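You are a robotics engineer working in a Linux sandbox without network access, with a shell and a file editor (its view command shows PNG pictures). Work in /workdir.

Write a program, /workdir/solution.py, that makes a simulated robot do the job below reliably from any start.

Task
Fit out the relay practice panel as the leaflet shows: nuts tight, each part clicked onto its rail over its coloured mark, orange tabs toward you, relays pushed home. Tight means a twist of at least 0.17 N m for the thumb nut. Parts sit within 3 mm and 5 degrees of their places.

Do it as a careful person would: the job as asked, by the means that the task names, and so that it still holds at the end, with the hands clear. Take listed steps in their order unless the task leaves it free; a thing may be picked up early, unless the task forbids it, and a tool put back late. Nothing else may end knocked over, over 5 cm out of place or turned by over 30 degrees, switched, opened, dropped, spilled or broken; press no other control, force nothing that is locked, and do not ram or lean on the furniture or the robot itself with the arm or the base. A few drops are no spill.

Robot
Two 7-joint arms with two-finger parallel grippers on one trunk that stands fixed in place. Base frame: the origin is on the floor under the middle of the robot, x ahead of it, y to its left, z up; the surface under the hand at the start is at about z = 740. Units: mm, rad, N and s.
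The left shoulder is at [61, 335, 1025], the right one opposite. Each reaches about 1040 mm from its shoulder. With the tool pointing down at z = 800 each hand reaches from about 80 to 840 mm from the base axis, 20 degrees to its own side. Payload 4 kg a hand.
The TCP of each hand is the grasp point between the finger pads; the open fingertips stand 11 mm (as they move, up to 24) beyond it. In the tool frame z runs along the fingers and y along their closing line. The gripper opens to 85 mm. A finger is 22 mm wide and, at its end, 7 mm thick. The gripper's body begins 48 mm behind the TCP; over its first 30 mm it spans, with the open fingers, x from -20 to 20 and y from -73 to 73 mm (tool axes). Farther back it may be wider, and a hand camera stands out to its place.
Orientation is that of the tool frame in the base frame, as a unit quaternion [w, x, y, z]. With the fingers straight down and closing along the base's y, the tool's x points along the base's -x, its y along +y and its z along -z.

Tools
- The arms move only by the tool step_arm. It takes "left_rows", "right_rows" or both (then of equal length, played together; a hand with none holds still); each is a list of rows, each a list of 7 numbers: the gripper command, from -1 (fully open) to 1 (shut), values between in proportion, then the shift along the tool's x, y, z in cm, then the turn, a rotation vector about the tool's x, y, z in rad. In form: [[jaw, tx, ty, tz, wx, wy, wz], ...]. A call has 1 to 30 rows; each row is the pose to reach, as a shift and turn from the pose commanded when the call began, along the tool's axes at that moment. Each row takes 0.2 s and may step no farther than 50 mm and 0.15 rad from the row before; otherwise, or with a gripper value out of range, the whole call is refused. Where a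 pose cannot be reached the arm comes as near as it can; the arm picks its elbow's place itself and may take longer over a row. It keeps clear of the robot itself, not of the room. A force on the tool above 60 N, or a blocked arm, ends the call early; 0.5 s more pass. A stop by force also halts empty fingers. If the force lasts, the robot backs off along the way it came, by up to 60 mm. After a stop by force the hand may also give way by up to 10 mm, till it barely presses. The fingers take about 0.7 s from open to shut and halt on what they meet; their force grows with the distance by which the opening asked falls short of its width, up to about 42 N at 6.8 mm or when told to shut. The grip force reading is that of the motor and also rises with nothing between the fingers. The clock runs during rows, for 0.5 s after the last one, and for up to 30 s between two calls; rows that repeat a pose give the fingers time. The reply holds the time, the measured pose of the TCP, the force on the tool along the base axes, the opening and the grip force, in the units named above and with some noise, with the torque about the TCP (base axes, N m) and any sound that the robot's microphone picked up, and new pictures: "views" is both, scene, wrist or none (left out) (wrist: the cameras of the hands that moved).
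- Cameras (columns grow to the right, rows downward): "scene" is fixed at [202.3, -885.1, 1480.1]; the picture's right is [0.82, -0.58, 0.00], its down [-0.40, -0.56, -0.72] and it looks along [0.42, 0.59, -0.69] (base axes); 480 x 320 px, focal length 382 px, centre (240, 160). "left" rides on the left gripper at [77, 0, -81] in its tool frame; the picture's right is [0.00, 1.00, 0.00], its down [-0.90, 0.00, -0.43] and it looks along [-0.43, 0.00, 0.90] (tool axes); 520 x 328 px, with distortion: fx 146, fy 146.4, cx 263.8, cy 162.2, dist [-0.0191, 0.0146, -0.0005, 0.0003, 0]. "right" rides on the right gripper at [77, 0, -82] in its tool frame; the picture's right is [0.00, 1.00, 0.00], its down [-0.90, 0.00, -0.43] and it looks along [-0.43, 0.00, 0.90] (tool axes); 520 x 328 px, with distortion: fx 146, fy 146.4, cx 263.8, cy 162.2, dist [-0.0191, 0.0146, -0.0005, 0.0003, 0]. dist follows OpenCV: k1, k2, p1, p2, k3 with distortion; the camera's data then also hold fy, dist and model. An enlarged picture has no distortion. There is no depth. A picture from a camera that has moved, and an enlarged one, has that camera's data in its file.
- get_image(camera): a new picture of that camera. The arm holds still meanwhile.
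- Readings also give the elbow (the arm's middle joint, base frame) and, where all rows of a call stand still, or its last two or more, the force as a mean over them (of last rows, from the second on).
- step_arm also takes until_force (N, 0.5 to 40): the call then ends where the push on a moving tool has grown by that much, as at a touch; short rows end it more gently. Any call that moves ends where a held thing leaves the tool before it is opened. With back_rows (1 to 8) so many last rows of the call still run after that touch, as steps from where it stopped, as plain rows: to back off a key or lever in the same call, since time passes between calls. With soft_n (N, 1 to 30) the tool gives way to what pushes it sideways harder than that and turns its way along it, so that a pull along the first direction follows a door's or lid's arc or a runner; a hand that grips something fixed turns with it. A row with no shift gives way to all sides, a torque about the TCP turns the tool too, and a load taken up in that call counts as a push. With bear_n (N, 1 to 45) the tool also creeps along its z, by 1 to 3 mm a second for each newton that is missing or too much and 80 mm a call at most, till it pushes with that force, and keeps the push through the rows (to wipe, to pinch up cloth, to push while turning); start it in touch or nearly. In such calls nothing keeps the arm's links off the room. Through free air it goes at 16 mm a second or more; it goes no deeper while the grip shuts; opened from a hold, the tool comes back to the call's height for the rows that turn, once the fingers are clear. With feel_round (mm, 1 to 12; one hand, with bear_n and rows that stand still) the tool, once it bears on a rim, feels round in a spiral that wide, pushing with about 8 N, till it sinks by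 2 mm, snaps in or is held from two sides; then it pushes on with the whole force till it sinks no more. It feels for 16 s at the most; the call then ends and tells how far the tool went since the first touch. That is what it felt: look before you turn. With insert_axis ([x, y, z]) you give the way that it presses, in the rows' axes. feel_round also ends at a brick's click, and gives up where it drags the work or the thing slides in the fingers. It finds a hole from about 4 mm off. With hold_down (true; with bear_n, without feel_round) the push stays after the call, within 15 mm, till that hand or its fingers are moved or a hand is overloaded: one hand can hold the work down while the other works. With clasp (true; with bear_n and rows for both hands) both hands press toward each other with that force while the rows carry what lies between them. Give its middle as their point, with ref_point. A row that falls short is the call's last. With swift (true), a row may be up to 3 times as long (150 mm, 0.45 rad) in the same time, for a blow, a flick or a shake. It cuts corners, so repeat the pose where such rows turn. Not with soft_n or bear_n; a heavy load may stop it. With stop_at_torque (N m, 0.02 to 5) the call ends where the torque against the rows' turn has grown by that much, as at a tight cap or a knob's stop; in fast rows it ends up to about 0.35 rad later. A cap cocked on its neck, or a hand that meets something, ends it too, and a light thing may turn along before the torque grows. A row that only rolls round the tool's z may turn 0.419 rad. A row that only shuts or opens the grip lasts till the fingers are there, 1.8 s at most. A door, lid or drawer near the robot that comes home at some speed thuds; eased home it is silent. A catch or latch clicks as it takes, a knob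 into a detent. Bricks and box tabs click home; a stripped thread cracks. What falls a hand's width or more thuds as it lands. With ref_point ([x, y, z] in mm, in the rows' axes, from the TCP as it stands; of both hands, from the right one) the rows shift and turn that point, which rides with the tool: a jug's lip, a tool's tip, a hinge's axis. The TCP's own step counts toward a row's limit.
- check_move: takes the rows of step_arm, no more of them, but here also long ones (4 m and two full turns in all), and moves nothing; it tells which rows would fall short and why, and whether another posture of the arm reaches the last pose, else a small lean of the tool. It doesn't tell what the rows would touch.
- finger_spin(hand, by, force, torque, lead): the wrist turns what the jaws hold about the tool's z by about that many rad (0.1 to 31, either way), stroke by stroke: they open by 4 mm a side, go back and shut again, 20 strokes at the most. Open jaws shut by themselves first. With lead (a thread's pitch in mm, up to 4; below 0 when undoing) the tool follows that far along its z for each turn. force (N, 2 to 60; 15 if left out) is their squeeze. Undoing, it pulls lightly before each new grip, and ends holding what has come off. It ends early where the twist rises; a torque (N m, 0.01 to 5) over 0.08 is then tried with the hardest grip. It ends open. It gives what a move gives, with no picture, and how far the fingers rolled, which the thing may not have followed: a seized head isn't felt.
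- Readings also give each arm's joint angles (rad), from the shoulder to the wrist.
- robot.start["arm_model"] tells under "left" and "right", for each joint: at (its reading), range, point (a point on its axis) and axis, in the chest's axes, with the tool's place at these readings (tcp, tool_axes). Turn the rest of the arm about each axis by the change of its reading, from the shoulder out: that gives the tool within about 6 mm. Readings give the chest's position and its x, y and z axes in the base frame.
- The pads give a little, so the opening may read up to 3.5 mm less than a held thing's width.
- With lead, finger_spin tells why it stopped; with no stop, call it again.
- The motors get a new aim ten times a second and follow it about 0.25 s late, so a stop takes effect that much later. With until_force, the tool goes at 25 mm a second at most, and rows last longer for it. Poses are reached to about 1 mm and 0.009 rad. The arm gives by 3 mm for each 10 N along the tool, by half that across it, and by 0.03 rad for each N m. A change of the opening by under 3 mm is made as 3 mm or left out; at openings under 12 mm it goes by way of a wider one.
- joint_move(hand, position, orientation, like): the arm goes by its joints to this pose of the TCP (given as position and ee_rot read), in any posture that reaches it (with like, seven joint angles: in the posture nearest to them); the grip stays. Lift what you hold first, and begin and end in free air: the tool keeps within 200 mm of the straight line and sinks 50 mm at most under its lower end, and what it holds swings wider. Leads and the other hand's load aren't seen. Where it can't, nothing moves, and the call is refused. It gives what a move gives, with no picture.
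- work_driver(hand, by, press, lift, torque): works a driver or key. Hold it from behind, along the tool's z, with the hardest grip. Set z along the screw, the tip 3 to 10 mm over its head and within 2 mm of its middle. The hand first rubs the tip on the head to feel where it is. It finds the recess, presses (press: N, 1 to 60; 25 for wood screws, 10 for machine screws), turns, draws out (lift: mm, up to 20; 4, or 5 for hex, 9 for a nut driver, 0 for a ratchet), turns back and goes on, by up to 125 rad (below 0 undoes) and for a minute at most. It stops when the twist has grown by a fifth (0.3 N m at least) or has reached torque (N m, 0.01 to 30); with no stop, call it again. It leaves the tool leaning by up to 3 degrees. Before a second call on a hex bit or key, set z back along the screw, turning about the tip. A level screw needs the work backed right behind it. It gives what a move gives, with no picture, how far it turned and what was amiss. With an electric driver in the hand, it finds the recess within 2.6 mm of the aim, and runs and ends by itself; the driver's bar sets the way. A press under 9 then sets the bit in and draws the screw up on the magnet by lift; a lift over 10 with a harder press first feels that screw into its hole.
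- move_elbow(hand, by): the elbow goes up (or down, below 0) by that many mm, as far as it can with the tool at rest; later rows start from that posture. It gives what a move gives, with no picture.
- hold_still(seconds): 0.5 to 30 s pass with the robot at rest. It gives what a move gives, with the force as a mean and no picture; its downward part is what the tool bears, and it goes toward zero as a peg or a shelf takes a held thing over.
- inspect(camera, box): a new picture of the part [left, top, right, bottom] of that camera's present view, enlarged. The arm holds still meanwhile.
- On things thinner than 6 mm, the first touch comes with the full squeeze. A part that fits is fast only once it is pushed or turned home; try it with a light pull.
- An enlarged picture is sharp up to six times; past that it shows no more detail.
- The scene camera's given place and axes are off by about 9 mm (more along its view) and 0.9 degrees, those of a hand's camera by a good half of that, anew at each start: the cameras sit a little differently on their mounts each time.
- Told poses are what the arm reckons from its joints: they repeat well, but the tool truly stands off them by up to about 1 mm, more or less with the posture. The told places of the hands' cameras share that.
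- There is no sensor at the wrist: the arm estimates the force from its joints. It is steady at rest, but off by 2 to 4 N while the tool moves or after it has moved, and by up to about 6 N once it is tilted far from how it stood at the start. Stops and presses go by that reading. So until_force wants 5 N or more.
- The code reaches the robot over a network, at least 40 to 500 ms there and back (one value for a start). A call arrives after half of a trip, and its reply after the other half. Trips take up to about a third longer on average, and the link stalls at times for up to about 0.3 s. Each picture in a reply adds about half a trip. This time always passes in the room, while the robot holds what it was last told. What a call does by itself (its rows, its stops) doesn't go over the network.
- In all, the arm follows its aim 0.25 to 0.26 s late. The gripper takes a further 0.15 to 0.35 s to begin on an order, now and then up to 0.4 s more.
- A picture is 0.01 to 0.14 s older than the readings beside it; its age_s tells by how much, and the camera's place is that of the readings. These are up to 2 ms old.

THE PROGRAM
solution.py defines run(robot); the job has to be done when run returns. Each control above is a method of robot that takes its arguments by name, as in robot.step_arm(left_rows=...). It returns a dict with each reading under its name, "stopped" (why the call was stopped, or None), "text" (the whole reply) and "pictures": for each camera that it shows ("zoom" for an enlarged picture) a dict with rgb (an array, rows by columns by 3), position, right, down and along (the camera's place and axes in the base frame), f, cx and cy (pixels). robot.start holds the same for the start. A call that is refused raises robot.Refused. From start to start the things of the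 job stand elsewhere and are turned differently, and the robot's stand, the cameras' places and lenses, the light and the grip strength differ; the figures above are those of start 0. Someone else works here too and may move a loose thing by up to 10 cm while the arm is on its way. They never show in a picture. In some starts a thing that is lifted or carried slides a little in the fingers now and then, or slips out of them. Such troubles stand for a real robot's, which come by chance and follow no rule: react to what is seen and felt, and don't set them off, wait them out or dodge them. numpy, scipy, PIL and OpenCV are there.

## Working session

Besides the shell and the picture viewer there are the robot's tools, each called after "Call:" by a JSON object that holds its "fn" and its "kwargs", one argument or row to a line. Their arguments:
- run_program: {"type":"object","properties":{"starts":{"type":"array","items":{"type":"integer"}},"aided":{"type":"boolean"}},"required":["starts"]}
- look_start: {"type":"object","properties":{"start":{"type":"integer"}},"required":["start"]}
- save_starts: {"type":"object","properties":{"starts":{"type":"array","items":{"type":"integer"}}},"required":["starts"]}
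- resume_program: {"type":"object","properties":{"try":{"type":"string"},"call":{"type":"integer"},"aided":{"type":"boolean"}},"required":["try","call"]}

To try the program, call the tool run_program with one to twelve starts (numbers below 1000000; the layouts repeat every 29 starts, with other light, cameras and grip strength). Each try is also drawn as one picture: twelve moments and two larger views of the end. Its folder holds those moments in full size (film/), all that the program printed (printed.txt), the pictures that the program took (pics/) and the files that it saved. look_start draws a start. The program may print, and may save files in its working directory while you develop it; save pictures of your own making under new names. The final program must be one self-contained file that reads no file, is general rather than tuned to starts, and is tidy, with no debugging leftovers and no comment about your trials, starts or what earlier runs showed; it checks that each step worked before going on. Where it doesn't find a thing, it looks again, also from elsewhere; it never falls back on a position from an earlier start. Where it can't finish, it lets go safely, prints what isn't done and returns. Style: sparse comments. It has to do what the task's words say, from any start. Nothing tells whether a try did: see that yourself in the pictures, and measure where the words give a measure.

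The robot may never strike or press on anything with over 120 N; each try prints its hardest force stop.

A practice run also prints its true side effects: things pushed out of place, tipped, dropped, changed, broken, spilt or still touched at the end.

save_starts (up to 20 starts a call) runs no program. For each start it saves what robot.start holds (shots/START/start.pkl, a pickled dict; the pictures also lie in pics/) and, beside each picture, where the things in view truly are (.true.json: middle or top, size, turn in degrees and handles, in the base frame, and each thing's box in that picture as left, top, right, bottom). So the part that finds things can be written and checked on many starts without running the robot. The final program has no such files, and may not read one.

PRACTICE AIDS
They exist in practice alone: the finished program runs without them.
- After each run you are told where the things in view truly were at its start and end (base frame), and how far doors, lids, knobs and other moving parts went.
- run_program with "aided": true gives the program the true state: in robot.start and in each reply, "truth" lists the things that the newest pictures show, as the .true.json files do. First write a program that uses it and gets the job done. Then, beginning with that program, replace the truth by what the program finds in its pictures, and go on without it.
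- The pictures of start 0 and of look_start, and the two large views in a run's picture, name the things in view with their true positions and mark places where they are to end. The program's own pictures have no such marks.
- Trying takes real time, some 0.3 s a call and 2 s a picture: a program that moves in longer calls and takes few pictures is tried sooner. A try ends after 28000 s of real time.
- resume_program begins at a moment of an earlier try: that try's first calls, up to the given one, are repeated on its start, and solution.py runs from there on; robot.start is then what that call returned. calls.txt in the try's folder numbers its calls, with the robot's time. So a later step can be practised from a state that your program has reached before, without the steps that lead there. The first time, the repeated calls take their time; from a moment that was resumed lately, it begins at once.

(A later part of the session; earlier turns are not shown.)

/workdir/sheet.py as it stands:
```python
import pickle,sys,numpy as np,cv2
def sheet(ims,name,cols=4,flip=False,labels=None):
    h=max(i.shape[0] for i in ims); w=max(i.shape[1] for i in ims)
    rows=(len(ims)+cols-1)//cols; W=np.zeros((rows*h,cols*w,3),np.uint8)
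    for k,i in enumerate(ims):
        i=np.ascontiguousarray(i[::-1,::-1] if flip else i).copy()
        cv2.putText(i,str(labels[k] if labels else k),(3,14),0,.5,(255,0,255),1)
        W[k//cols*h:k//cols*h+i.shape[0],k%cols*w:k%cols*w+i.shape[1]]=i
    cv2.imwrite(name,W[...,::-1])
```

```bash
cd /workdir && cat src/h_work.py
```

```text
# ---------------------------------------------------------------- handling parts

class Handler(Planner):
    """Picks parts up, passes them from hand to hand and puts them down."""

    def __init__(self, robot):
        super().__init__(robot)
        self.last_place = np.array([500.0, 0, TABLE])
        self.chosen = []
        self.surprises = 0

    def persist(self, move, *arguments, tries=40):
        """Repeats a move until it tells that its aim is reached, recovering from mishaps on the way."""
        reason = "it did not work"
        for _ in range(tries):
            try:
                if self.plate_lost:
                    self.search_plate()
                if move(*arguments):
                    return
            except (Trouble, ValueError) as trouble:
                reason = str(trouble)
                self.setbacks.update(self.chosen)
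                self.recover()
        raise Trouble(reason)

    def recover(self):
        """Takes stock of the hands after a mishap and gets them clear."""
        for arm in self.arms:
            arm.rest()
            arm.aim = arm.tool
            if arm.load and arm.gap < 5:
                self.last_place, arm.load = arm.held[:3, 3], None
        for arm in sorted(self.arms, key=lambda arm: bool(arm.load)):
            other = self.other(arm)
            with contextlib.suppress(Trouble):
                if not arm.load and not arm.asked:
                    arm.set_gap(arm.gap + 10)
                if room(arm.bodies(arm.tool), other.bodies(other.tool)) < 25:
                    arm.glide(arm.tool @ BACK_OFF)
                elif arm.tool[2, 3] < TABLE + 150:
                    arm.rise(TABLE + 160 - arm.tool[2, 3])

    def fetch(self, step):
        for attempt in range(5):
            if self.missing():
                self.search(self.last_place, attempt)
            if things := [thing for thing in self.loose if thing.kind is step.kind]:
                break
        else:
            raise Lost(f"the {step.name} is not to be seen")
        strays = [thing for thing in things
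                  if clearance(*thing.body, self.panel()) < 8 and thing.middle[2] > TABLE + 16]
        wanted = (strays or things)[0]
        way_on = self.ways(step, wanted.middle)
        options = [(self.best_pick(thing, way_on), thing) for thing in strays or things]
        if not any(hold for hold, _ in options):
            neighbours = [other for other in self.loose if clearance(*wanted.body, [other.body]) < 30]
            options = [(cheapest(self.picks(thing)), thing) for thing in neighbours if thing is not wanted]
        hold, thing = min(options, key=lambda option: option[0].cost if option[0] else np.inf, default=(None, None))
        if not hold:
            self.loose.remove(wanted)
            self.last_place = wanted.middle
            raise Trouble(f"the {step.name} cannot be taken hold of")
        self.chosen = [(hold.arm, hold.grip)]
        self.pick(thing, hold)

    def pick(self, thing, hold):
        arm, grip = hold.arm, hold.grip
        self.last_place = thing.middle
        arm.asked = min(grip.width + 9 + min(hold.room, 11), OPEN)
        tool = hold.frame @ grip.tool
        up = unit(Z - tool[2, 1] * tool[:3, 1])
        hover = max((arm.eased(pose(40 * up + (0, aside, HOVER - 40)) @ tool) for aside in (0, -50, 50)),
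                    key=lambda above: (arm.reaches(above), min(8, room(arm.bodies(above), self.fixtures))))
        self.travel(arm, hover)
        views = [arm.look(thing.middle, 105)]
        watched = self.loose if self.surprises < 3 else [thing]
        gone = [other for other in watched if is_gone(other, views)]
        if not gone:
            arm.glide(pose(40 * up) @ tool, 70)
            views.append(arm.look(thing.middle, thing.shape.radius + 8))
            gone = [thing] if is_gone(thing, views[1:]) else []
        if gone:
            self.loose = [other for other in self.loose if other not in gone]
            self.chosen = []
            self.surprises += 1
            raise Trouble("something has been moved")
        thing.in_doubt = apart(thing.frame, hold.frame)[1] > 0.1
        spread = ON_TABLE[:5] + (1e-4,) if thing.shape is NUT and abs(thing.frame[2, 2]) > 0.9 else ON_TABLE
        thing.frame = fit(*thing.body, views, spread)[0] @ inv(thing.frame) @ hold.frame
        tool = thing.frame @ grip.tool
        self.loose.remove(thing)
        self.surprises = 0
        arm.approach(pose(8 * up) @ tool, tool)
        self.take(arm, thing, grip)
        if arm.feel(shift(z=9) @ arm.tool):
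            self.let_go(arm)
            raise Trouble("the part is stuck")
        self.lift(arm, hover)
        self.check_load(arm)

    def lift(self, arm, hover):
        """Raises a part, away from the table's edge as soon as there is room."""
        straight, inward, obstacles = arm.line(hover, 60), self.inward(arm.load.middle), self.obstacles()
        for late, share in itertools.product((0, 0.3, 0.6), (1, 0.5)):
            rows = [shift(*inward * share * np.clip(1.7 * (k + 1) / len(straight) - late, 0, 1)) @ row
                    for k, row in enumerate(straight)]
            if all(arm.chain.spans(row) and room(arm.bodies(row), obstacles) > 10 for row in rows):
                return arm.move(rows)
        return arm.move(straight)

    def take(self, arm, thing, grip):
        """Shuts the fingers on a part, which squares it up between them."""
        arm.set_gap(0)
        if abs(arm.gap - grip.width) > 3.5:
            raise Trouble("the fingers did not shut on the part as they should")
        off = offset(thing.frame @ grip.tool, arm.tool) * (1, 0, 1, 0, 1, 0)
        arm.load, arm.grip = thing, dataclasses.replace(grip, tool=grip.tool @ nudge(off))
        thing.views = []

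    def check_load(self, arm, helper=None):
        """Measures how a part lies in the fingers; tells whether that is as it was.

        A second hand near by looks too, and the part's pose is then the one that suits both."""
        thing = arm.load
        middle, radius = apply(arm.held, thing.shape.middle), thing.shape.radius + 8
        views = [arm.look(middle, radius, hand(helper.gap, helper.tool) if helper else ())]
        if arm.gap < 5:
            raise Trouble("the part has slipped out")
        thing.frame, score = fit_in_hand(thing.shape, arm.held, views[0])
        # Unless the part has plainly slid, the earlier pictures of this grip have a say too.
        earlier = thing.views[-3:] if edge_score(thing.shape, arm.held, views) > 0.8 * score else []
        thing.views = [view.carried(arm.tool @ inv(view.tool)) for view in earlier] + views
        if earlier:
            thing.frame = max(thing.frame, arm.held, key=lambda frame: edge_score(thing.shape, frame, thing.views))
        if score < 0.3 or abs(arm.gap - arm.grip.width) > 4:
            thing.in_doubt = True
        if helper:
            views.append(helper.look(middle, radius, hand(arm.gap, arm.tool)))
        thing.orient(views)
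        moved = apart(arm.held @ pose(thing.shape.middle), thing.frame @ pose(thing.shape.middle))
        arm.grip = dataclasses.replace(arm.grip, tool=inv(thing.frame) @ arm.tool)
        if helper:
            thing.frame = fit(*thing.body, views, (20, 20, 20, 1e-4, 1e-4, 1e-4))[0]
        return moved[0] < 3 and moved[1] < 0.06 and not thing.in_doubt

    def hand_over(self, giver, hold):
        taker, thing = hold.arm, giver.load
        self.travel(giver, hold.frame @ giver.grip.tool)
        if not self.check_load(giver):
            return
        taker.asked = hold.grip.width + 14
        self.travel(taker, hold.frame @ hold.grip.tool @ BACK_OFF, alone=False)
        if not self.check_load(giver, taker):
            return
        tool = thing.frame @ hold.grip.tool
        taker.glide(tool @ shift(z=-35), 70)
        taker.approach(tool @ shift(z=-20), tool)
        self.take(taker, thing, hold.grip)
        giver.load = None
        giver.set_gap(giver.gap + 12)
        giver.glide(giver.aim @ BACK_OFF, 70)
        self.check_load(taker, giver)

    def set_aside(self, arm, way_on=None):
        """Puts a part down on the table, where it will be looked at afresh."""
        if not arm.load:
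            return True
        steady = [rest @ twin for rest in arm.load.kind.rests + arm.load.kind.tumbles for twin in HALF_TURN]
        hold = self.lay_down(arm, way_on, steady) or self.lay_down(arm, None, [DOWN @ inv(arm.grip.tool)])
        if not hold:
            raise Trouble("there is no room to put the part down")
        tool = hold.frame @ arm.grip.tool
        self.travel(arm, arm.eased(shift(z=HOVER) @ tool))
        arm.glide(shift(z=50) @ tool, 70)
        arm.feel(shift(z=-8) @ tool, 6)
        self.last_place = apply(hold.frame, arm.load.shape.middle)
        self.let_go(arm)
        return True

    def let_go(self, arm):
        arm.load = None
        arm.set_gap(arm.gap + 9)
        arm.rise(HOVER)


# ---------------------------------------------------------------- doing the job

NUT_TORQUE = 0.3
THREAD = 5.8  # how far a nut runs down its stud
FACING = -PI / 2  # the plate's heading with the orange tabs toward the robot


class Fitter(Handler):
    """Works through the leaflet."""

    def fit_part(self, step):
        self.setbacks.clear()
        if step.kind.shape is NUT:
            self.draw_near()
        if not self.missing():
            self.persist(self.record, PLATE, self.plate, tries=3)
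        self.persist(self.advance, step)
        if step.kind.shape is NUT:
            self.persist(self.tighten, self.fitted[-1], [], tries=12)

    def advance(self, step):
        """Takes the next move toward fitting a part; tells whether it is on its seat."""
        arm = next((arm for arm in self.arms if arm.load), None)
        if not arm:
            self.fetch(step)
            return False
        arm.load.moves += 1
        arm.load.in_doubt |= arm.load.moves > 8
        way_on = self.ways(step, arm.tool[:3, 3]) if arm.load.kind is step.kind and not arm.load.in_doubt else None
        hold = way_on and way_on(arm, arm.grip)
        self.chosen = [(hold.arm, hold.grip)] if hold else []
        if not hold or hold.cost >= SET_ASIDE:
            self.set_aside(arm, way_on)
        elif hold.arm is not arm:
            self.hand_over(arm, hold)
        else:
            return self.seat(arm, inv(self.plate) @ hold.frame)
        return False

    def seat(self, arm, seat):
        thing = arm.load
        relay = pin_cue in thing.kind.cues
        clear = 21 if thing.shape in (RAIL, NUT) else 13
        # A terminal block comes down a little apart from its neighbour.
        aside = 4 if thing.shape is BLOCK else 0

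        def tool(z, x=0.0):
            return self.plate @ shift(x, 0, z) @ seat @ arm.grip.tool

        def height():
            return (inv(self.plate @ seat) @ arm.held)[2, 3]

        self.travel(arm, arm.eased(tool(HOVER, aside)))
        if not (self.find_plate(arm) and self.check_load(arm)):
            return False
        arm.glide(tool(55, aside), 70)
        arm.approach(tool(clear + 8, aside))
        # What the camera tells worst is how far the part is from it, so further tries vary that.
        for farther, wary in ((0, relay), (2, relay), (-2, relay), (0, False)):
            if not (self.find_plate(arm) and self.check_load(arm)):
                arm.rise(HOVER - clear)
                return False
            measured = arm.grip
            arm.grip = dataclasses.replace(measured, tool=measured.tool @ pose(farther * unit(arm.mount[:3, 3])))
            arm.clicked = False
            arm.feel(tool(clear + 4))
            arm.feel(tool(clear))
            unloaded = arm.force
            arm.feel(tool(-8), 6)
            if thing.shape in (RAIL, NUT):
                done = height() < (2.5 if thing.shape is RAIL else THREAD + 4) and arm.gap > 5
            else:
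                done = height() < (8.3 if relay else 7) and self.push_home(arm, unloaded, wary)
            if done or self.lies_ready(arm, seat):
                self.let_go(arm)
                return (done or self.press_on_top(arm, thing, seat)) and self.check_seat(arm, thing, seat)
            arm.grip = measured
            if arm.feel(tool(clear + 8)) and arm.gap > 5 and height() < 4:
                self.let_go(arm)
                return self.check_seat(arm, thing, seat)
        thing.refuse()
        raise Trouble("the part does not go home")

    def push_home(self, arm, unloaded, wary=False):
        """Presses down, harder and harder, until the part snaps in. wary: it should begin to yield well before that."""
        start = arm.tool[2, 3]
        for _ in range(14):
            load, sunk = arm.force - unloaded, start - arm.tool[2, 3]
            if arm.clicked or load[2] > (32 if wary and sunk < 0.8 else 50) or sunk > 6:
                break
            deeper = shift(*0.15 * load[:2], -min(4, (54 - load[2]) / 3)) @ arm.aim
            if arm.play(arm.line(deeper, 12) + [deeper])["stopped"]:
                break
        arm.play(arm.line(arm.tool, 30))
        return arm.clicked

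    def lies_ready(self, arm, seat):
        """Whether the fingers have slid down a part that stands square on its seat."""
        if arm.load.shape in (RAIL, NUT) or (inv(self.plate @ seat) @ arm.held)[2, 3] > 0:
            return False
        self.check_load(arm)
        self.find_plate(arm)
        off = offset(self.plate @ seat, arm.held)
        return (abs(off) < (1.5, 1.5, 6, 0.05, 0.05, 0.05)).all()

    def press_on_top(self, arm, thing, seat):
        """Pushes a part home with the shut fingers, clear of the breaker's lever."""
        spot = (0, 7, 67.8) if thing.shape is BREAKER else (0, 0, thing.shape.corners[:, 2].max())
        axes = (self.plate @ seat @ arm.grip.tool)[:3, :3]
        tip = -11 * np.clip(10 * axes[2, 0], -1, 1) * X + finger_reach(0) * Z
        self.last_place = apply(self.plate @ seat, spot)
        tool = pose(self.last_place - axes @ tip, axes)
        arm.set_gap(0)
        arm.glide(shift(z=22) @ tool, 70)
        arm.approach(shift(z=12) @ tool)
        unloaded = arm.force
        arm.feel(shift(z=-6) @ tool, 6)
        clicked = self.push_home(arm, unloaded)
        arm.rise(HOVER)
        return clicked

    def measure(self, arm, thing, spread, heights=(0,)):
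        """How far a fitted part stands from its seat, and how well the picture bears that out."""
        self.find_plate(arm)
        seat = self.plate @ thing.frame
        view = arm.look(apply(seat, thing.shape.middle), thing.shape.radius + 8, self.panel(thing)[5:])
        frame, score = best_of(fit(thing.shape, seat @ shift(z=z), [view], spread) for z in heights)
        return offset(seat, frame), score

    def check_seat(self, arm, thing, seat):
        thing.frame = seat
        self.fitted.append(thing)
        with contextlib.suppress(Trouble):
            off, score = self.measure(arm, thing, ON_TABLE, [THREAD if thing.shape is NUT else 0])
            if not arm.clicked and (score < 0.2 or np.linalg.norm(off[:2]) > 3):
                self.fitted.pop()
                self.last_place = (self.plate @ seat)[:3, 3]
        return thing in self.fitted

    def tighten(self, nut, rounds):
        """Grips a nut anew and spins it. It is tight when it is down and has twice resisted the full twist."""
        seat, obstacles = self.plate @ nut.frame, self.obstacles(nut)
        arms = sorted(self.arms, key=lambda arm: apart(arm.tool, seat)[0])
        holds = (self.hold(arm, grip, seat, obstacles, 0.06) for arm in arms
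                 for grip in sorted(nut.kind.grips, key=lambda grip: apart(seat @ grip.tool, arm.tool)[1]))
        hold = next(filter(None, holds), None)
        if not hold:
            raise Trouble("the nut is out of reach")
        arm = hold.arm
        arm.asked = hold.grip.width + 10
        self.travel(arm, shift(z=55) @ seat @ hold.grip.tool)
        off, _ = self.measure(arm, nut, (0.01, 0.01, 20, 1e-4, 1e-4, 1e-4), (0, 3, 6))
        height = np.clip(off[2], 0, THREAD)
        tool = self.plate @ nut.frame @ shift(z=height) @ hold.grip.tool
        arm.glide(shift(z=22) @ tool, 70)
        arm.approach(shift(z=10) @ tool, tool)
        # A nut that is snug gets a short turn only, as the loose plate might turn along.
        snug = height < 1.5 and any(rounds[-2:])
        reply = arm.call("finger_spin", hand=arm.name, by=0.4 if snug else 31, lead=1.0, torque=NUT_TORQUE)
        arm.aim = arm.tool
        arm.set_gap(hold.grip.width + 10)
        arm.rise(HOVER)
        rounds.append("rose to the torque" in str(reply["stopped"]))
        return snug and rounds[-1]

    def slide_plate(self, end_cost):
        """Slides and turns the plate over the table by one of its rails; tells whether it is as well as it can be."""
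        path = self.slide_path(end_cost)
        left = apart(self.plate, path[-1])
        if left[0] < 5 and left[1] < 0.05:
            return True
        arm, handle, tools = self.stroke(path)
        arm.asked = 46
        self.travel(arm, arm.eased(shift(z=HOVER) @ self.plate @ handle))
        if not self.find_plate(arm):
            return False
        arm.glide(shift(z=55) @ self.plate @ handle, 70)
        arm.approach(shift(z=25) @ self.plate @ handle, self.plate @ handle)
        arm.set_gap(0)
        try:
            if abs(arm.gap - 35) < 3.5:
                arm.move(tools)
        finally:
            self.plate = arm.tool @ inv(handle)
        self.let_go(arm)
        self.find_plate(arm)
        return False

    def draw_near(self):
        """Draws the plate in if a stud is beyond the reach of both hands."""
        def overreach(places, angle):
            studs = places[..., None, :] + np.array(STUDS) @ rotation(angle * Z)[:2, :2].T
            reach = np.minimum(*(np.linalg.norm(studs - arm.chain.shoulder[:2], axis=-1) for arm in self.arms))
            return np.maximum(reach.max(-1) - 685, 0)

        self.persist(lambda: overreach(self.plate[:2, 3], heading(self.plate)) < 18
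                     or self.slide_plate(lambda places, angle: 3 * overreach(places, angle)), tries=8)

    def turn_to_face(self):
        def askew(angle):
            return abs(wrap(angle - FACING))

        self.persist(lambda: askew(heading(self.plate)) < 0.06
                     or self.slide_plate(lambda places, angle: np.full(places.shape[:2], 2e4 * askew(angle))), tries=10)
        if askew(heading(self.plate)) > 0.15:
            raise Trouble("there is no room to turn the plate")

    def clear_hands(self):
        self.plate_lost = False
        for arm in self.arms:
            with contextlib.suppress(Trouble):
                self.persist(self.set_aside, arm, tries=3)
        for arm in self.arms:
            with contextlib.suppress(Trouble):
                self.park(arm)


def run(robot):
    fitter = Fitter(robot)
    jobs = [("find the parts", functools.partial(fitter.persist, fitter.survey, tries=3))]
    jobs += [(f"fit the {step.name}", functools.partial(fitter.fit_part, step)) for step in STEPS]
    jobs += [("turn the orange tabs toward the robot", fitter.turn_to_face)]
    try:
        while jobs:
            jobs[0][1]()
            jobs.pop(0)
    except (Trouble, Lost) as trouble:
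        print(f"Stopped: {trouble}. Not done:", "; ".join(name for name, _ in jobs))
    else:
        print("The panel is fitted out.")
    fitter.clear_hands()
```

Call:
{"fn": "run_program", "kwargs": {
  "starts": [77,79,80,81,82,83,84,85,86,89]
}}

```text
start 77: the program ran to its end; ended at 2607 s after 1135 calls; force stops 0; side effects: none; picture: runs/035_start77/film.png
truly, at the start (base frame, mm): perforated plate middle [474.0, 89.0, 760.0], turned -92.0 degrees; mounting rail middle [471.0, 272.0, 760.0], turned -2.0 degrees; mounting rail middle [474.0, 342.0, 760.0], turned -2.0 degrees; thumb nut middle [409.0, 462.0, 749.0], turned -124.0 degrees; thumb nut middle [306.0, 329.0, 749.0], turned -133.0 degrees; thumb nut middle [456.0, 453.0, 749.0], turned 102.0 degrees; thumb nut middle [629.0, 243.0, 749.0], turned -91.0 degrees; wide black relay base middle [434.0, -415.0, 754.0], turned 1.0 degrees; narrow black relay base middle [585.0, -116.0, 751.0], turned -99.0 degrees; grey relay base middle [347.0, -297.0, 754.0], turned -78.0 degrees; blue relay base middle [395.0, -124.0, 751.0], turned 116.0 degrees; circuit breaker middle [562.0, 420.0, 778.0], turned -89.0 degrees; earth bar middle [513.0, 565.0, 748.0], turned 45.0 degrees; grey terminal block middle [318.0, 6.0, 746.0], turned -58.0 degrees; blue terminal block middle [625.0, -390.0, 746.0], turned 79.0 degrees; red terminal block middle [625.0, 161.0, 746.0], turned 161.0 degrees
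truly, at the end (base frame, mm): perforated plate middle [475.0, 90.0, 760.0], turned -92.0 degrees; mounting rail middle [521.0, 88.0, 767.0], turned -92.0 degrees; mounting rail middle [427.0, 92.0, 767.0], turned -92.0 degrees; thumb nut middle [525.0, 196.0, 773.0], turned -44.0 degrees; thumb nut middle [424.0, -17.0, 773.0], turned 21.0 degrees; thumb nut middle [431.0, 199.0, 773.0], turned 83.0 degrees; thumb nut middle [518.0, -20.0, 773.0], turned 77.0 degrees; wide black relay base middle [424.0, 70.0, 777.0], turned -92.0 degrees; narrow black relay base middle [427.0, 159.0, 777.0], turned -92.0 degrees; grey relay base middle [422.0, 23.0, 777.0], turned -92.0 degrees; blue relay base middle [425.0, 116.0, 777.0], turned -92.0 degrees; circuit breaker middle [524.0, 158.0, 801.0], turned -92.0 degrees; earth bar middle [519.0, 22.0, 782.0], turned -92.0 degrees; grey terminal block middle [522.0, 95.0, 786.0], turned 88.0 degrees; blue terminal block middle [521.0, 69.0, 786.0], turned 88.0 degrees; red terminal block middle [522.0, 108.0, 786.0], turned 88.0 degrees
The panel is fitted out.

start 79: the program ran to its end; ended at 2486 s after 1106 calls; force stops 0; side effects: none; picture: runs/035_start79/film.png
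truly, at the start (base frame, mm): perforated plate middle [533.0, -3.0, 760.0], turned 84.0 degrees; mounting rail middle [459.0, 203.0, 760.0], turned -5.0 degrees; mounting rail middle [464.0, 273.0, 760.0], turned -5.0 degrees; thumb nut middle [303.0, 330.0, 749.0], turned 119.0 degrees; thumb nut middle [462.0, 419.0, 749.0], turned 64.0 degrees; thumb nut middle [368.0, 115.0, 749.0], turned 135.0 degrees; thumb nut middle [384.0, 401.0, 749.0], turned -102.0 degrees; wide black relay base middle [423.0, -518.0, 754.0], turned -75.0 degrees; narrow black relay base middle [753.0, -362.0, 751.0], turned 56.0 degrees; grey relay base middle [328.0, -417.0, 754.0], turned -121.0 degrees; blue relay base middle [376.0, -254.0, 751.0], turned 51.0 degrees; circuit breaker middle [488.0, 343.0, 778.0], turned -82.0 degrees; earth bar middle [520.0, 422.0, 748.0], turned 0.0 degrees; grey terminal block middle [568.0, -341.0, 746.0], turned 157.0 degrees; blue terminal block middle [339.0, -154.0, 746.0], turned 48.0 degrees; red terminal block middle [696.0, -279.0, 746.0], turned -15.0 degrees
truly, at the end (base frame, mm): perforated plate middle [551.0, -8.0, 760.0], turned -87.0 degrees; mounting rail middle [598.0, -6.0, 767.0], turned -87.0 degrees; mounting rail middle [503.0, -11.0, 767.0], turned 93.0 degrees; thumb nut middle [509.0, -119.0, 773.0], turned -66.0 degrees; thumb nut middle [593.0, 102.0, 773.0], turned 105.0 degrees; thumb nut middle [499.0, 97.0, 773.0], turned -42.0 degrees; thumb nut middle [603.0, -114.0, 773.0], turned -83.0 degrees; wide black relay base middle [502.0, -32.0, 777.0], turned -88.0 degrees; narrow black relay base middle [498.0, 57.0, 777.0], turned -87.0 degrees; grey relay base middle [504.0, -79.0, 777.0], turned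 -87.0 degrees; blue relay base middle [500.0, 14.0, 777.0], turned -87.0 degrees; circuit breaker middle [595.0, 64.0, 801.0], turned -87.0 degrees; earth bar middle [601.0, -72.0, 782.0], turned 93.0 degrees; grey terminal block middle [598.0, -13.0, 786.0], turned -87.0 degrees; blue terminal block middle [599.0, -26.0, 786.0], turned 92.0 degrees; red terminal block middle [597.0, 13.0, 786.0], turned 92.0 degrees
The panel is fitted out.

start 80: the program ran to its end; ended at 2776 s after 1181 calls; force stops 0; side effects: none; picture: runs/035_start80/film.png
truly, at the start (base frame, mm): perforated plate middle [562.0, -71.0, 760.0], turned -91.0 degrees; mounting rail middle [545.0, 132.0, 760.0], turned -11.0 degrees; mounting rail middle [558.0, 201.0, 760.0], turned -11.0 degrees; thumb nut middle [500.0, 334.0, 749.0], turned 115.0 degrees; thumb nut middle [485.0, 285.0, 749.0], turned -140.0 degrees; thumb nut middle [799.0, 261.0, 749.0], turned 7.0 degrees; thumb nut middle [745.0, 166.0, 749.0], turned 66.0 degrees; wide black relay base middle [647.0, -559.0, 754.0], turned -4.0 degrees; narrow black relay base middle [487.0, -261.0, 754.0], turned -92.0 degrees; grey relay base middle [484.0, -341.0, 754.0], turned 34.0 degrees; blue relay base middle [773.0, -395.0, 751.0], turned -118.0 degrees; circuit breaker middle [600.0, 304.0, 778.0], turned -81.0 degrees; earth bar middle [456.0, 412.0, 748.0], turned 34.0 degrees; grey terminal block middle [475.0, -443.0, 746.0], turned 115.0 degrees; blue terminal block middle [682.0, -310.0, 746.0], turned -90.0 degrees; red terminal block middle [666.0, -391.0, 746.0], turned 44.0 degrees
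truly, at the end (base frame, mm): perforated plate middle [563.0, -70.0, 760.0], turned -91.0 degrees; mounting rail middle [610.0, -71.0, 767.0], turned 89.0 degrees; mounting rail middle [516.0, -70.0, 767.0], turned 89.0 degrees; thumb nut middle [612.0, 37.0, 773.0], turned -14.0 degrees; thumb nut middle [518.0, 39.0, 773.0], turned 40.0 degrees; thumb nut middle [514.0, -177.0, 773.0], turned -40.0 degrees; thumb nut middle [608.0, -179.0, 773.0], turned 37.0 degrees; wide black relay base middle [513.0, -90.0, 777.0], turned -91.0 degrees; narrow black relay base middle [514.0, -1.0, 777.0], turned -91.0 degrees; grey relay base middle [512.0, -137.0, 777.0], turned -91.0 degrees; blue relay base middle [513.0, -44.0, 777.0], turned -91.0 degrees; circuit breaker middle [611.0, -1.0, 801.0], turned -91.0 degrees; earth bar middle [609.0, -137.0, 782.0], turned 89.0 degrees; grey terminal block middle [610.0, -77.0, 786.0], turned -91.0 degrees; blue terminal block middle [610.0, -90.0, 786.0], turned -90.0 degrees; red terminal block middle [610.0, -51.0, 786.0], turned -91.0 degrees
The panel is fitted out.

start 81: the program ran to its end; ended at 2555 s after 1191 calls; force stops 0; side effects: none; picture: runs/035_start81/film.png
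truly, at the start (base frame, mm): perforated plate middle [583.0, -100.0, 760.0], turned -92.0 degrees; mounting rail middle [559.0, 107.0, 760.0], turned 2.0 degrees; mounting rail middle [557.0, 177.0, 760.0], turned 2.0 degrees; thumb nut middle [727.0, 241.0, 749.0], turned -127.0 degrees; thumb nut middle [523.0, 415.0, 749.0], turned -32.0 degrees; thumb nut middle [514.0, 258.0, 749.0], turned 124.0 degrees; thumb nut middle [447.0, 246.0, 749.0], turned -177.0 degrees; wide black relay base middle [497.0, -425.0, 754.0], turned 103.0 degrees; narrow black relay base middle [665.0, -597.0, 751.0], turned -78.0 degrees; grey relay base middle [491.0, -308.0, 754.0], turned -66.0 degrees; blue relay base middle [429.0, -69.0, 751.0], turned -158.0 degrees; circuit breaker middle [640.0, 286.0, 778.0], turned -96.0 degrees; earth bar middle [726.0, 374.0, 748.0], turned 126.0 degrees; grey terminal block middle [746.0, -140.0, 746.0], turned -173.0 degrees; blue terminal block middle [797.0, -525.0, 746.0], turned -176.0 degrees; red terminal block middle [678.0, -288.0, 746.0], turned -62.0 degrees
truly, at the end (base frame, mm): perforated plate middle [576.0, -94.0, 760.0], turned -93.0 degrees; mounting rail middle [623.0, -97.0, 767.0], turned 87.0 degrees; mounting rail middle [530.0, -92.0, 767.0], turned -93.0 degrees; thumb nut middle [617.0, -204.0, 773.0], turned -133.0 degrees; thumb nut middle [523.0, -199.0, 773.0], turned 136.0 degrees; thumb nut middle [629.0, 11.0, 773.0], turned 173.0 degrees; thumb nut middle [535.0, 16.0, 773.0], turned -177.0 degrees; wide black relay base middle [525.0, -112.0, 777.0], turned -93.0 degrees; narrow black relay base middle [530.0, -23.0, 777.0], turned -93.0 degrees; grey relay base middle [523.0, -159.0,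 777.0], turned -93.0 degrees; blue relay base middle [528.0, -66.0, 777.0], turned -93.0 degrees; circuit breaker middle [627.0, -27.0, 801.0], turned -93.0 degrees; earth bar middle [620.0, -162.0, 782.0], turned -93.0 degrees; grey terminal block middle [623.0, -103.0, 786.0], turned -94.0 degrees; blue terminal block middle [622.0, -116.0, 786.0], turned 87.0 degrees; red terminal block middle [624.0, -77.0, 786.0], turned -93.0 degrees
The panel is fitted out.

start 82: the program ran to its end; ended at 2452 s after 1181 calls; force stops 0; side effects: none; picture: runs/035_start82/film.png
truly, at the start (base frame, mm): perforated plate middle [506.0, -106.0, 760.0], turned -89.0 degrees; mounting rail middle [485.0, 101.0, 760.0], turned 0.0 degrees; mounting rail middle [484.0, 171.0, 760.0], turned 0.0 degrees; thumb nut middle [617.0, 315.0, 749.0], turned 91.0 degrees; thumb nut middle [380.0, 321.0, 749.0], turned -162.0 degrees; thumb nut middle [361.0, 246.0, 749.0], turned -20.0 degrees; thumb nut middle [495.0, 281.0, 749.0], turned -99.0 degrees; wide black relay base middle [359.0, -81.0, 754.0], turned -16.0 degrees; narrow black relay base middle [350.0, -285.0, 751.0], turned 107.0 degrees; grey relay base middle [438.0, -576.0, 754.0], turned -114.0 degrees; blue relay base middle [330.0, -376.0, 751.0], turned -177.0 degrees; circuit breaker middle [462.0, 242.0, 778.0], turned -90.0 degrees; earth bar middle [315.0, 144.0, 748.0], turned 112.0 degrees; grey terminal block middle [667.0, -522.0, 746.0], turned -174.0 degrees; blue terminal block middle [575.0, -272.0, 746.0], turned -88.0 degrees; red terminal block middle [405.0, -365.0, 746.0], turned 156.0 degrees
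truly, at the end (base frame, mm): perforated plate middle [505.0, -104.0, 760.0], turned -89.0 degrees; mounting rail middle [552.0, -104.0, 767.0], turned -89.0 degrees; mounting rail middle [458.0, -105.0, 767.0], turned 91.0 degrees; thumb nut middle [456.0, 3.0, 773.0], turned -176.0 degrees; thumb nut middle [550.0, 4.0, 773.0], turned -136.0 degrees; thumb nut middle [553.0, -212.0, 773.0], turned -143.0 degrees; thumb nut middle [459.0, -213.0, 773.0], turned 103.0 degrees; wide black relay base middle [455.0, -126.0, 777.0], turned -89.0 degrees; narrow black relay base middle [454.0, -37.0, 777.0], turned -90.0 degrees; grey relay base middle [456.0, -173.0, 777.0], turned -89.0 degrees; blue relay base middle [454.0, -80.0, 777.0], turned -90.0 degrees; circuit breaker middle [551.0, -34.0, 801.0], turned -89.0 degrees; earth bar middle [553.0, -170.0, 782.0], turned 90.0 degrees; grey terminal block middle [552.0, -110.0, 786.0], turned -90.0 degrees; blue terminal block middle [552.0, -123.0, 786.0], turned 90.0 degrees; red terminal block middle [551.0, -84.0, 786.0], turned 90.0 degrees
The panel is fitted out.

start 83: the program ran to its end; ended at 2847 s after 1204 calls; force stops 0; side effects: none; picture: runs/035_start83/film.png
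truly, at the start (base frame, mm): perforated plate middle [444.0, 16.0, 760.0], turned -164.0 degrees; mounting rail middle [475.0, 190.0, 760.0], turned 0.0 degrees; mounting rail middle [475.0, 260.0, 760.0], turned 0.0 degrees; thumb nut middle [773.0, 241.0, 749.0], turned -94.0 degrees; thumb nut middle [466.0, 354.0, 749.0], turned 82.0 degrees; thumb nut middle [427.0, 437.0, 749.0], turned -43.0 degrees; thumb nut middle [327.0, 448.0, 749.0], turned 56.0 degrees; wide black relay base middle [381.0, -478.0, 754.0], turned -116.0 degrees; narrow black relay base middle [287.0, -214.0, 751.0], turned 67.0 degrees; grey relay base middle [560.0, -212.0, 754.0], turned -11.0 degrees; blue relay base middle [418.0, -180.0, 751.0], turned 171.0 degrees; circuit breaker middle [575.0, 337.0, 778.0], turned -71.0 degrees; earth bar middle [321.0, 325.0, 748.0], turned -10.0 degrees; grey terminal block middle [738.0, -424.0, 746.0], turned -70.0 degrees; blue terminal block middle [638.0, 45.0, 746.0], turned -171.0 degrees; red terminal block middle [579.0, -372.0, 746.0], turned 47.0 degrees
truly, at the end (base frame, mm): perforated plate middle [433.0, 9.0, 760.0], turned -92.0 degrees; mounting rail middle [387.0, 10.0, 767.0], turned 88.0 degrees; mounting rail middle [481.0, 7.0, 767.0], turned -92.0 degrees; thumb nut middle [476.0, -101.0, 773.0], turned -122.0 degrees; thumb nut middle [391.0, 119.0, 773.0], turned 4.0 degrees; thumb nut middle [382.0, -97.0, 773.0], turned -142.0 degrees; thumb nut middle [485.0, 115.0, 773.0], turned 168.0 degrees; wide black relay base middle [383.0, -10.0, 777.0], turned -92.0 degrees; narrow black relay base middle [386.0, 79.0, 777.0], turned -92.0 degrees; grey relay base middle [381.0, -57.0, 777.0], turned -92.0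 degrees; blue relay base middle [385.0, 36.0, 777.0], turned -92.0 degrees; circuit breaker middle [483.0, 77.0, 801.0], turned -92.0 degrees; earth bar middle [478.0, -59.0, 782.0], turned 85.0 degrees; grey terminal block middle [480.0, 1.0, 786.0], turned -92.0 degrees; blue terminal block middle [480.0, -12.0, 786.0], turned 88.0 degrees; red terminal block middle [481.0, 27.0, 786.0], turned 88.0 degrees
The panel is fitted out.

start 84: the program ran to its end; ended at 2330 s after 1180 calls; force stops 0; side effects: none; picture: runs/035_start84/film.png
truly, at the start (base frame, mm): perforated plate middle [361.0, 52.0, 760.0], turned 92.0 degrees; mounting rail middle [434.0, 262.0, 760.0], turned 1.0 degrees; mounting rail middle [433.0, 332.0, 760.0], turned 1.0 degrees; thumb nut middle [592.0, 331.0, 749.0], turned -104.0 degrees; thumb nut middle [603.0, 481.0, 749.0], turned -22.0 degrees; thumb nut middle [345.0, 469.0, 749.0], turned -161.0 degrees; thumb nut middle [263.0, 374.0, 749.0], turned -83.0 degrees; wide black relay base middle [294.0, -286.0, 754.0], turned -83.0 degrees; narrow black relay base middle [302.0, -185.0, 751.0], turned -134.0 degrees; grey relay base middle [581.0, -102.0, 754.0], turned 63.0 degrees; blue relay base middle [571.0, -217.0, 751.0], turned -179.0 degrees; circuit breaker middle [576.0, 419.0, 778.0], turned -76.0 degrees; earth bar middle [453.0, 449.0, 748.0], turned 118.0 degrees; grey terminal block middle [653.0, -215.0, 746.0], turned 179.0 degrees; blue terminal block middle [517.0, 133.0, 746.0], turned -150.0 degrees; red terminal block middle [448.0, -443.0, 746.0], turned -96.0 degrees
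truly, at the end (base frame, mm): perforated plate middle [356.0, 59.0, 760.0], turned -92.0 degrees; mounting rail middle [403.0, 57.0, 767.0], turned 88.0 degrees; mounting rail middle [310.0, 61.0, 767.0], turned -92.0 degrees; thumb nut middle [399.0, -51.0, 773.0], turned -102.0 degrees; thumb nut middle [407.0, 165.0, 773.0], turned 1.0 degrees; thumb nut middle [313.0, 169.0, 773.0], turned -91.0 degrees; thumb nut middle [305.0, -47.0, 773.0], turned -115.0 degrees; wide black relay base middle [305.0, 40.0, 777.0], turned -92.0 degrees; narrow black relay base middle [309.0, 129.0, 777.0], turned -92.0 degrees; grey relay base middle [304.0, -7.0, 777.0], turned -92.0 degrees; blue relay base middle [307.0, 86.0, 777.0], turned -92.0 degrees; circuit breaker middle [406.0, 127.0, 801.0], turned -92.0 degrees; earth bar middle [401.0, -9.0, 782.0], turned -92.0 degrees; grey terminal block middle [403.0, 51.0, 786.0], turned 87.0 degrees; blue terminal block middle [402.0, 38.0, 786.0], turned 88.0 degrees; red terminal block middle [404.0, 77.0, 786.0], turned 88.0 degrees
The panel is fitted out.

start 85: the program ran to its end; ended at 2340 s after 1151 calls; force stops 0; side effects: none; picture: runs/035_start85/film.png
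truly, at the start (base frame, mm): perforated plate middle [516.0, -56.0, 760.0], turned -26.0 degrees; mounting rail middle [522.0, 150.0, 760.0], turned -4.0 degrees; mounting rail middle [527.0, 219.0, 760.0], turned -4.0 degrees; thumb nut middle [713.0, 208.0, 749.0], turned 65.0 degrees; thumb nut middle [365.0, 165.0, 749.0], turned -71.0 degrees; thumb nut middle [709.0, 355.0, 749.0], turned -132.0 degrees; thumb nut middle [408.0, 363.0, 749.0], turned -144.0 degrees; wide black relay base middle [728.0, -436.0, 754.0], turned -22.0 degrees; narrow black relay base middle [431.0, -247.0, 751.0], turned -70.0 degrees; grey relay base middle [405.0, -439.0, 754.0], turned -92.0 degrees; blue relay base middle [553.0, -576.0, 751.0], turned 150.0 degrees; circuit breaker middle [567.0, 287.0, 778.0], turned -87.0 degrees; earth bar middle [807.0, 163.0, 748.0], turned 43.0 degrees; grey terminal block middle [459.0, -352.0, 746.0], turned 80.0 degrees; blue terminal block middle [643.0, -398.0, 746.0], turned 26.0 degrees; red terminal block middle [651.0, -534.0, 746.0], turned 32.0 degrees
truly, at the end (base frame, mm): perforated plate middle [520.0, -59.0, 760.0], turned -87.0 degrees; mounting rail middle [567.0, -56.0, 767.0], turned 93.0 degrees; mounting rail middle [473.0, -61.0, 767.0], turned 93.0 degrees; thumb nut middle [479.0, -169.0, 773.0], turned -38.0 degrees; thumb nut middle [573.0, -164.0, 773.0], turned -10.0 degrees; thumb nut middle [467.0, 47.0, 773.0], turned -42.0 degrees; thumb nut middle [561.0, 52.0, 773.0], turned -46.0 degrees; wide black relay base middle [471.0, -82.0, 777.0], turned -87.0 degrees; narrow black relay base middle [466.0, 6.0, 777.0], turned -87.0 degrees; grey relay base middle [474.0, -129.0, 777.0], turned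 -87.0 degrees; blue relay base middle [469.0, -36.0, 777.0], turned -86.0 degrees; circuit breaker middle [563.0, 14.0, 801.0], turned -87.0 degrees; earth bar middle [571.0, -122.0, 782.0], turned 92.0 degrees; grey terminal block middle [567.0, -49.0, 786.0], turned -87.0 degrees; blue terminal block middle [568.0, -75.0, 786.0], turned 93.0 degrees; red terminal block middle [566.0, -36.0, 786.0], turned 93.0 degrees
The panel is fitted out.

start 86: the program ran to its end; ended at 2384 s after 1150 calls; force stops 0; side effects: none; picture: runs/035_start86/film.png
truly, at the start (base frame, mm): perforated plate middle [561.0, -34.0, 760.0], turned -92.0 degrees; mounting rail middle [544.0, 154.0, 760.0], turned -1.0 degrees; mounting rail middle [545.0, 224.0, 760.0], turned -1.0 degrees; thumb nut middle [462.0, 299.0, 749.0], turned -21.0 degrees; thumb nut middle [380.0, 97.0, 749.0], turned 36.0 degrees; thumb nut middle [529.0, 290.0, 749.0], turned -103.0 degrees; thumb nut middle [369.0, 400.0, 749.0], turned 27.0 degrees; wide black relay base middle [398.0, -373.0, 754.0], turned 77.0 degrees; narrow black relay base middle [382.0, -102.0, 751.0], turned 160.0 degrees; grey relay base middle [706.0, -513.0, 754.0], turned 56.0 degrees; blue relay base middle [408.0, -270.0, 751.0], turned -99.0 degrees; circuit breaker middle [615.0, 284.0, 778.0], turned -98.0 degrees; earth bar middle [367.0, 201.0, 748.0], turned 147.0 degrees; grey terminal block middle [707.0, -402.0, 746.0], turned 17.0 degrees; blue terminal block middle [603.0, -265.0, 746.0], turned 166.0 degrees; red terminal block middle [415.0, -498.0, 746.0], turned -54.0 degrees
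truly, at the end (base frame, mm): perforated plate middle [561.0, -31.0, 760.0], turned -93.0 degrees; mounting rail middle [608.0, -34.0, 767.0], turned -93.0 degrees; mounting rail middle [513.0, -29.0, 767.0], turned 87.0 degrees; thumb nut middle [519.0, 79.0, 773.0], turned 3.0 degrees; thumb nut middle [602.0, -141.0, 773.0], turned -76.0 degrees; thumb nut middle [509.0, -137.0, 773.0], turned -179.0 degrees; thumb nut middle [613.0, 74.0, 773.0], turned 156.0 degrees; wide black relay base middle [510.0, -50.0, 777.0], turned -93.0 degrees; narrow black relay base middle [514.0, 39.0, 777.0], turned -93.0 degrees; grey relay base middle [507.0, -97.0, 777.0], turned -93.0 degrees; blue relay base middle [512.0, -4.0, 777.0], turned -93.0 degrees; circuit breaker middle [611.0, 37.0, 801.0], turned -93.0 degrees; earth bar middle [604.0, -99.0, 782.0], turned 88.0 degrees; grey terminal block middle [607.0, -40.0, 786.0], turned 87.0 degrees; blue terminal block middle [607.0, -53.0, 786.0], turned 87.0 degrees; red terminal block middle [609.0, -14.0, 786.0], turned 88.0 degrees
The panel is fitted out.

start 89: the program ran to its end; ended at 2412 s after 1115 calls; force stops 0; side effects: none; picture: runs/035_start89/film.png
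truly, at the start (base frame, mm): perforated plate middle [572.0, 91.0, 760.0], turned 83.0 degrees; mounting rail middle [525.0, 290.0, 760.0], turned 0.0 degrees; mounting rail middle [525.0, 360.0, 760.0], turned 0.0 degrees; thumb nut middle [406.0, 204.0, 749.0], turned -56.0 degrees; thumb nut middle [448.0, 591.0, 749.0], turned 161.0 degrees; thumb nut middle [502.0, 473.0, 749.0], turned -159.0 degrees; thumb nut middle [610.0, 489.0, 749.0], turned -69.0 degrees; wide black relay base middle [398.0, -367.0, 754.0], turned -97.0 degrees; narrow black relay base middle [400.0, 75.0, 751.0], turned -131.0 degrees; grey relay base middle [480.0, -252.0, 754.0], turned -2.0 degrees; blue relay base middle [427.0, -143.0, 751.0], turned -21.0 degrees; circuit breaker middle [672.0, 424.0, 778.0], turned -118.0 degrees; earth bar middle [419.0, 518.0, 748.0], turned -87.0 degrees; grey terminal block middle [625.0, -232.0, 746.0], turned -16.0 degrees; blue terminal block middle [703.0, -265.0, 746.0], turned -31.0 degrees; red terminal block middle [811.0, -172.0, 746.0], turned -169.0 degrees
truly, at the end (base frame, mm): perforated plate middle [578.0, 89.0, 760.0], turned -87.0 degrees; mounting rail middle [625.0, 92.0, 767.0], turned -87.0 degrees; mounting rail middle [532.0, 87.0, 767.0], turned 93.0 degrees; thumb nut middle [537.0, -21.0, 773.0], turned -173.0 degrees; thumb nut middle [620.0, 199.0, 773.0], turned 174.0 degrees; thumb nut middle [630.0, -17.0, 773.0], turned -127.0 degrees; thumb nut middle [526.0, 195.0, 773.0], turned -151.0 degrees; wide black relay base middle [529.0, 66.0, 777.0], turned -87.0 degrees; narrow black relay base middle [525.0, 155.0, 777.0], turned -87.0 degrees; grey relay base middle [532.0, 19.0, 777.0], turned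 -87.0 degrees; blue relay base middle [527.0, 112.0, 777.0], turned -87.0 degrees; circuit breaker middle [622.0, 161.0, 801.0], turned -87.0 degrees; earth bar middle [628.0, 25.0, 782.0], turned 93.0 degrees; grey terminal block middle [625.0, 98.0, 786.0], turned -87.0 degrees; blue terminal block middle [626.0, 72.0, 786.0], turned -87.0 degrees; red terminal block middle [624.0, 111.0, 786.0], turned 93.0 degrees
The panel is fitted out.
```

```bash
cd /workdir && cp solution.py solution_v8_clean.py.bak && cat last.py && python3 last.py 035 2 && cat cl.py | head -60
```

```text
import sys,glob,os,cv2,numpy as np
from sheet import sheet
pre=sys.argv[1]; back=int(sys.argv[2]) if len(sys.argv)>2 else 2
ims=[];lab=[]
for d in sorted(glob.glob(f'runs/{pre}_start*')):
    fs=sorted(glob.glob(d+'/pics/*_zoom.png'),key=lambda f:int(os.path.basename(f).split('_')[0]))
    f=fs[-back]
    ims.append(cv2.imread(f)[...,::-1]); lab.append(d.split('_')[-1]+' '+os.path.basename(f))
sheet(ims,f'v/last{back}.png',cols=3,flip=True,labels=lab)
from off import *
import os
class Clean:
    def __init__(s,run):
        s.run=run; k=int(run.split('start')[1]); st=pickle.load(open(f'shots/{k}/start.pkl','rb'))
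        class R: start=st
        s.b=Fitter(R); s.arms={a.name:a for a in s.b.arms}
        s.calls=[l.split()[-1] for l in open(f'runs/{run}/calls.txt') if l[0].isdigit()]
        s.nums=sorted(int(os.path.basename(f).split('_')[0]) for f in glob.glob(f'runs/{run}/pics/*_zoom.png'))
        ins=[i for i,c in enumerate(s.calls) if c=='inspect']; s.call=dict(zip(s.nums,ins))
    def view(s,n,name='left',gap=30):
        a=s.arms[name]; f=f'runs/{s.run}/pics/{n:03d}_zoom.json'; p=json.load(open(f)); p['rgb']=cv2.imread(f[:-4]+'png')[...,::-1].copy()
        told=told_pose(p); tool=told@inv(a.mount); return View(p,told@a.mount_error,tool,hand(gap,tool)[:2],a.wood)
    def cal(s,plate):
        c=[n for n in s.nums if s.calls[s.call[n]-1]=='hold_still'][:10]
        for name,ns,w in (('right',c[:5],s.nums[15:30]),('left',c[5:],s.nums[:15])):
            vs=[s.view(n,name,85) for n in ns]; e,plate,m=solve_mount([(v.camera,x) for v in vs if (x:=sight_plate(v,plate)) is not None]); print(m)
            s.arms[name].mount_error=e; s.arms[name].wood=wood_tint([s.view(n,name) for n in w[1:9:3]])
        s.b.plate=plate
```

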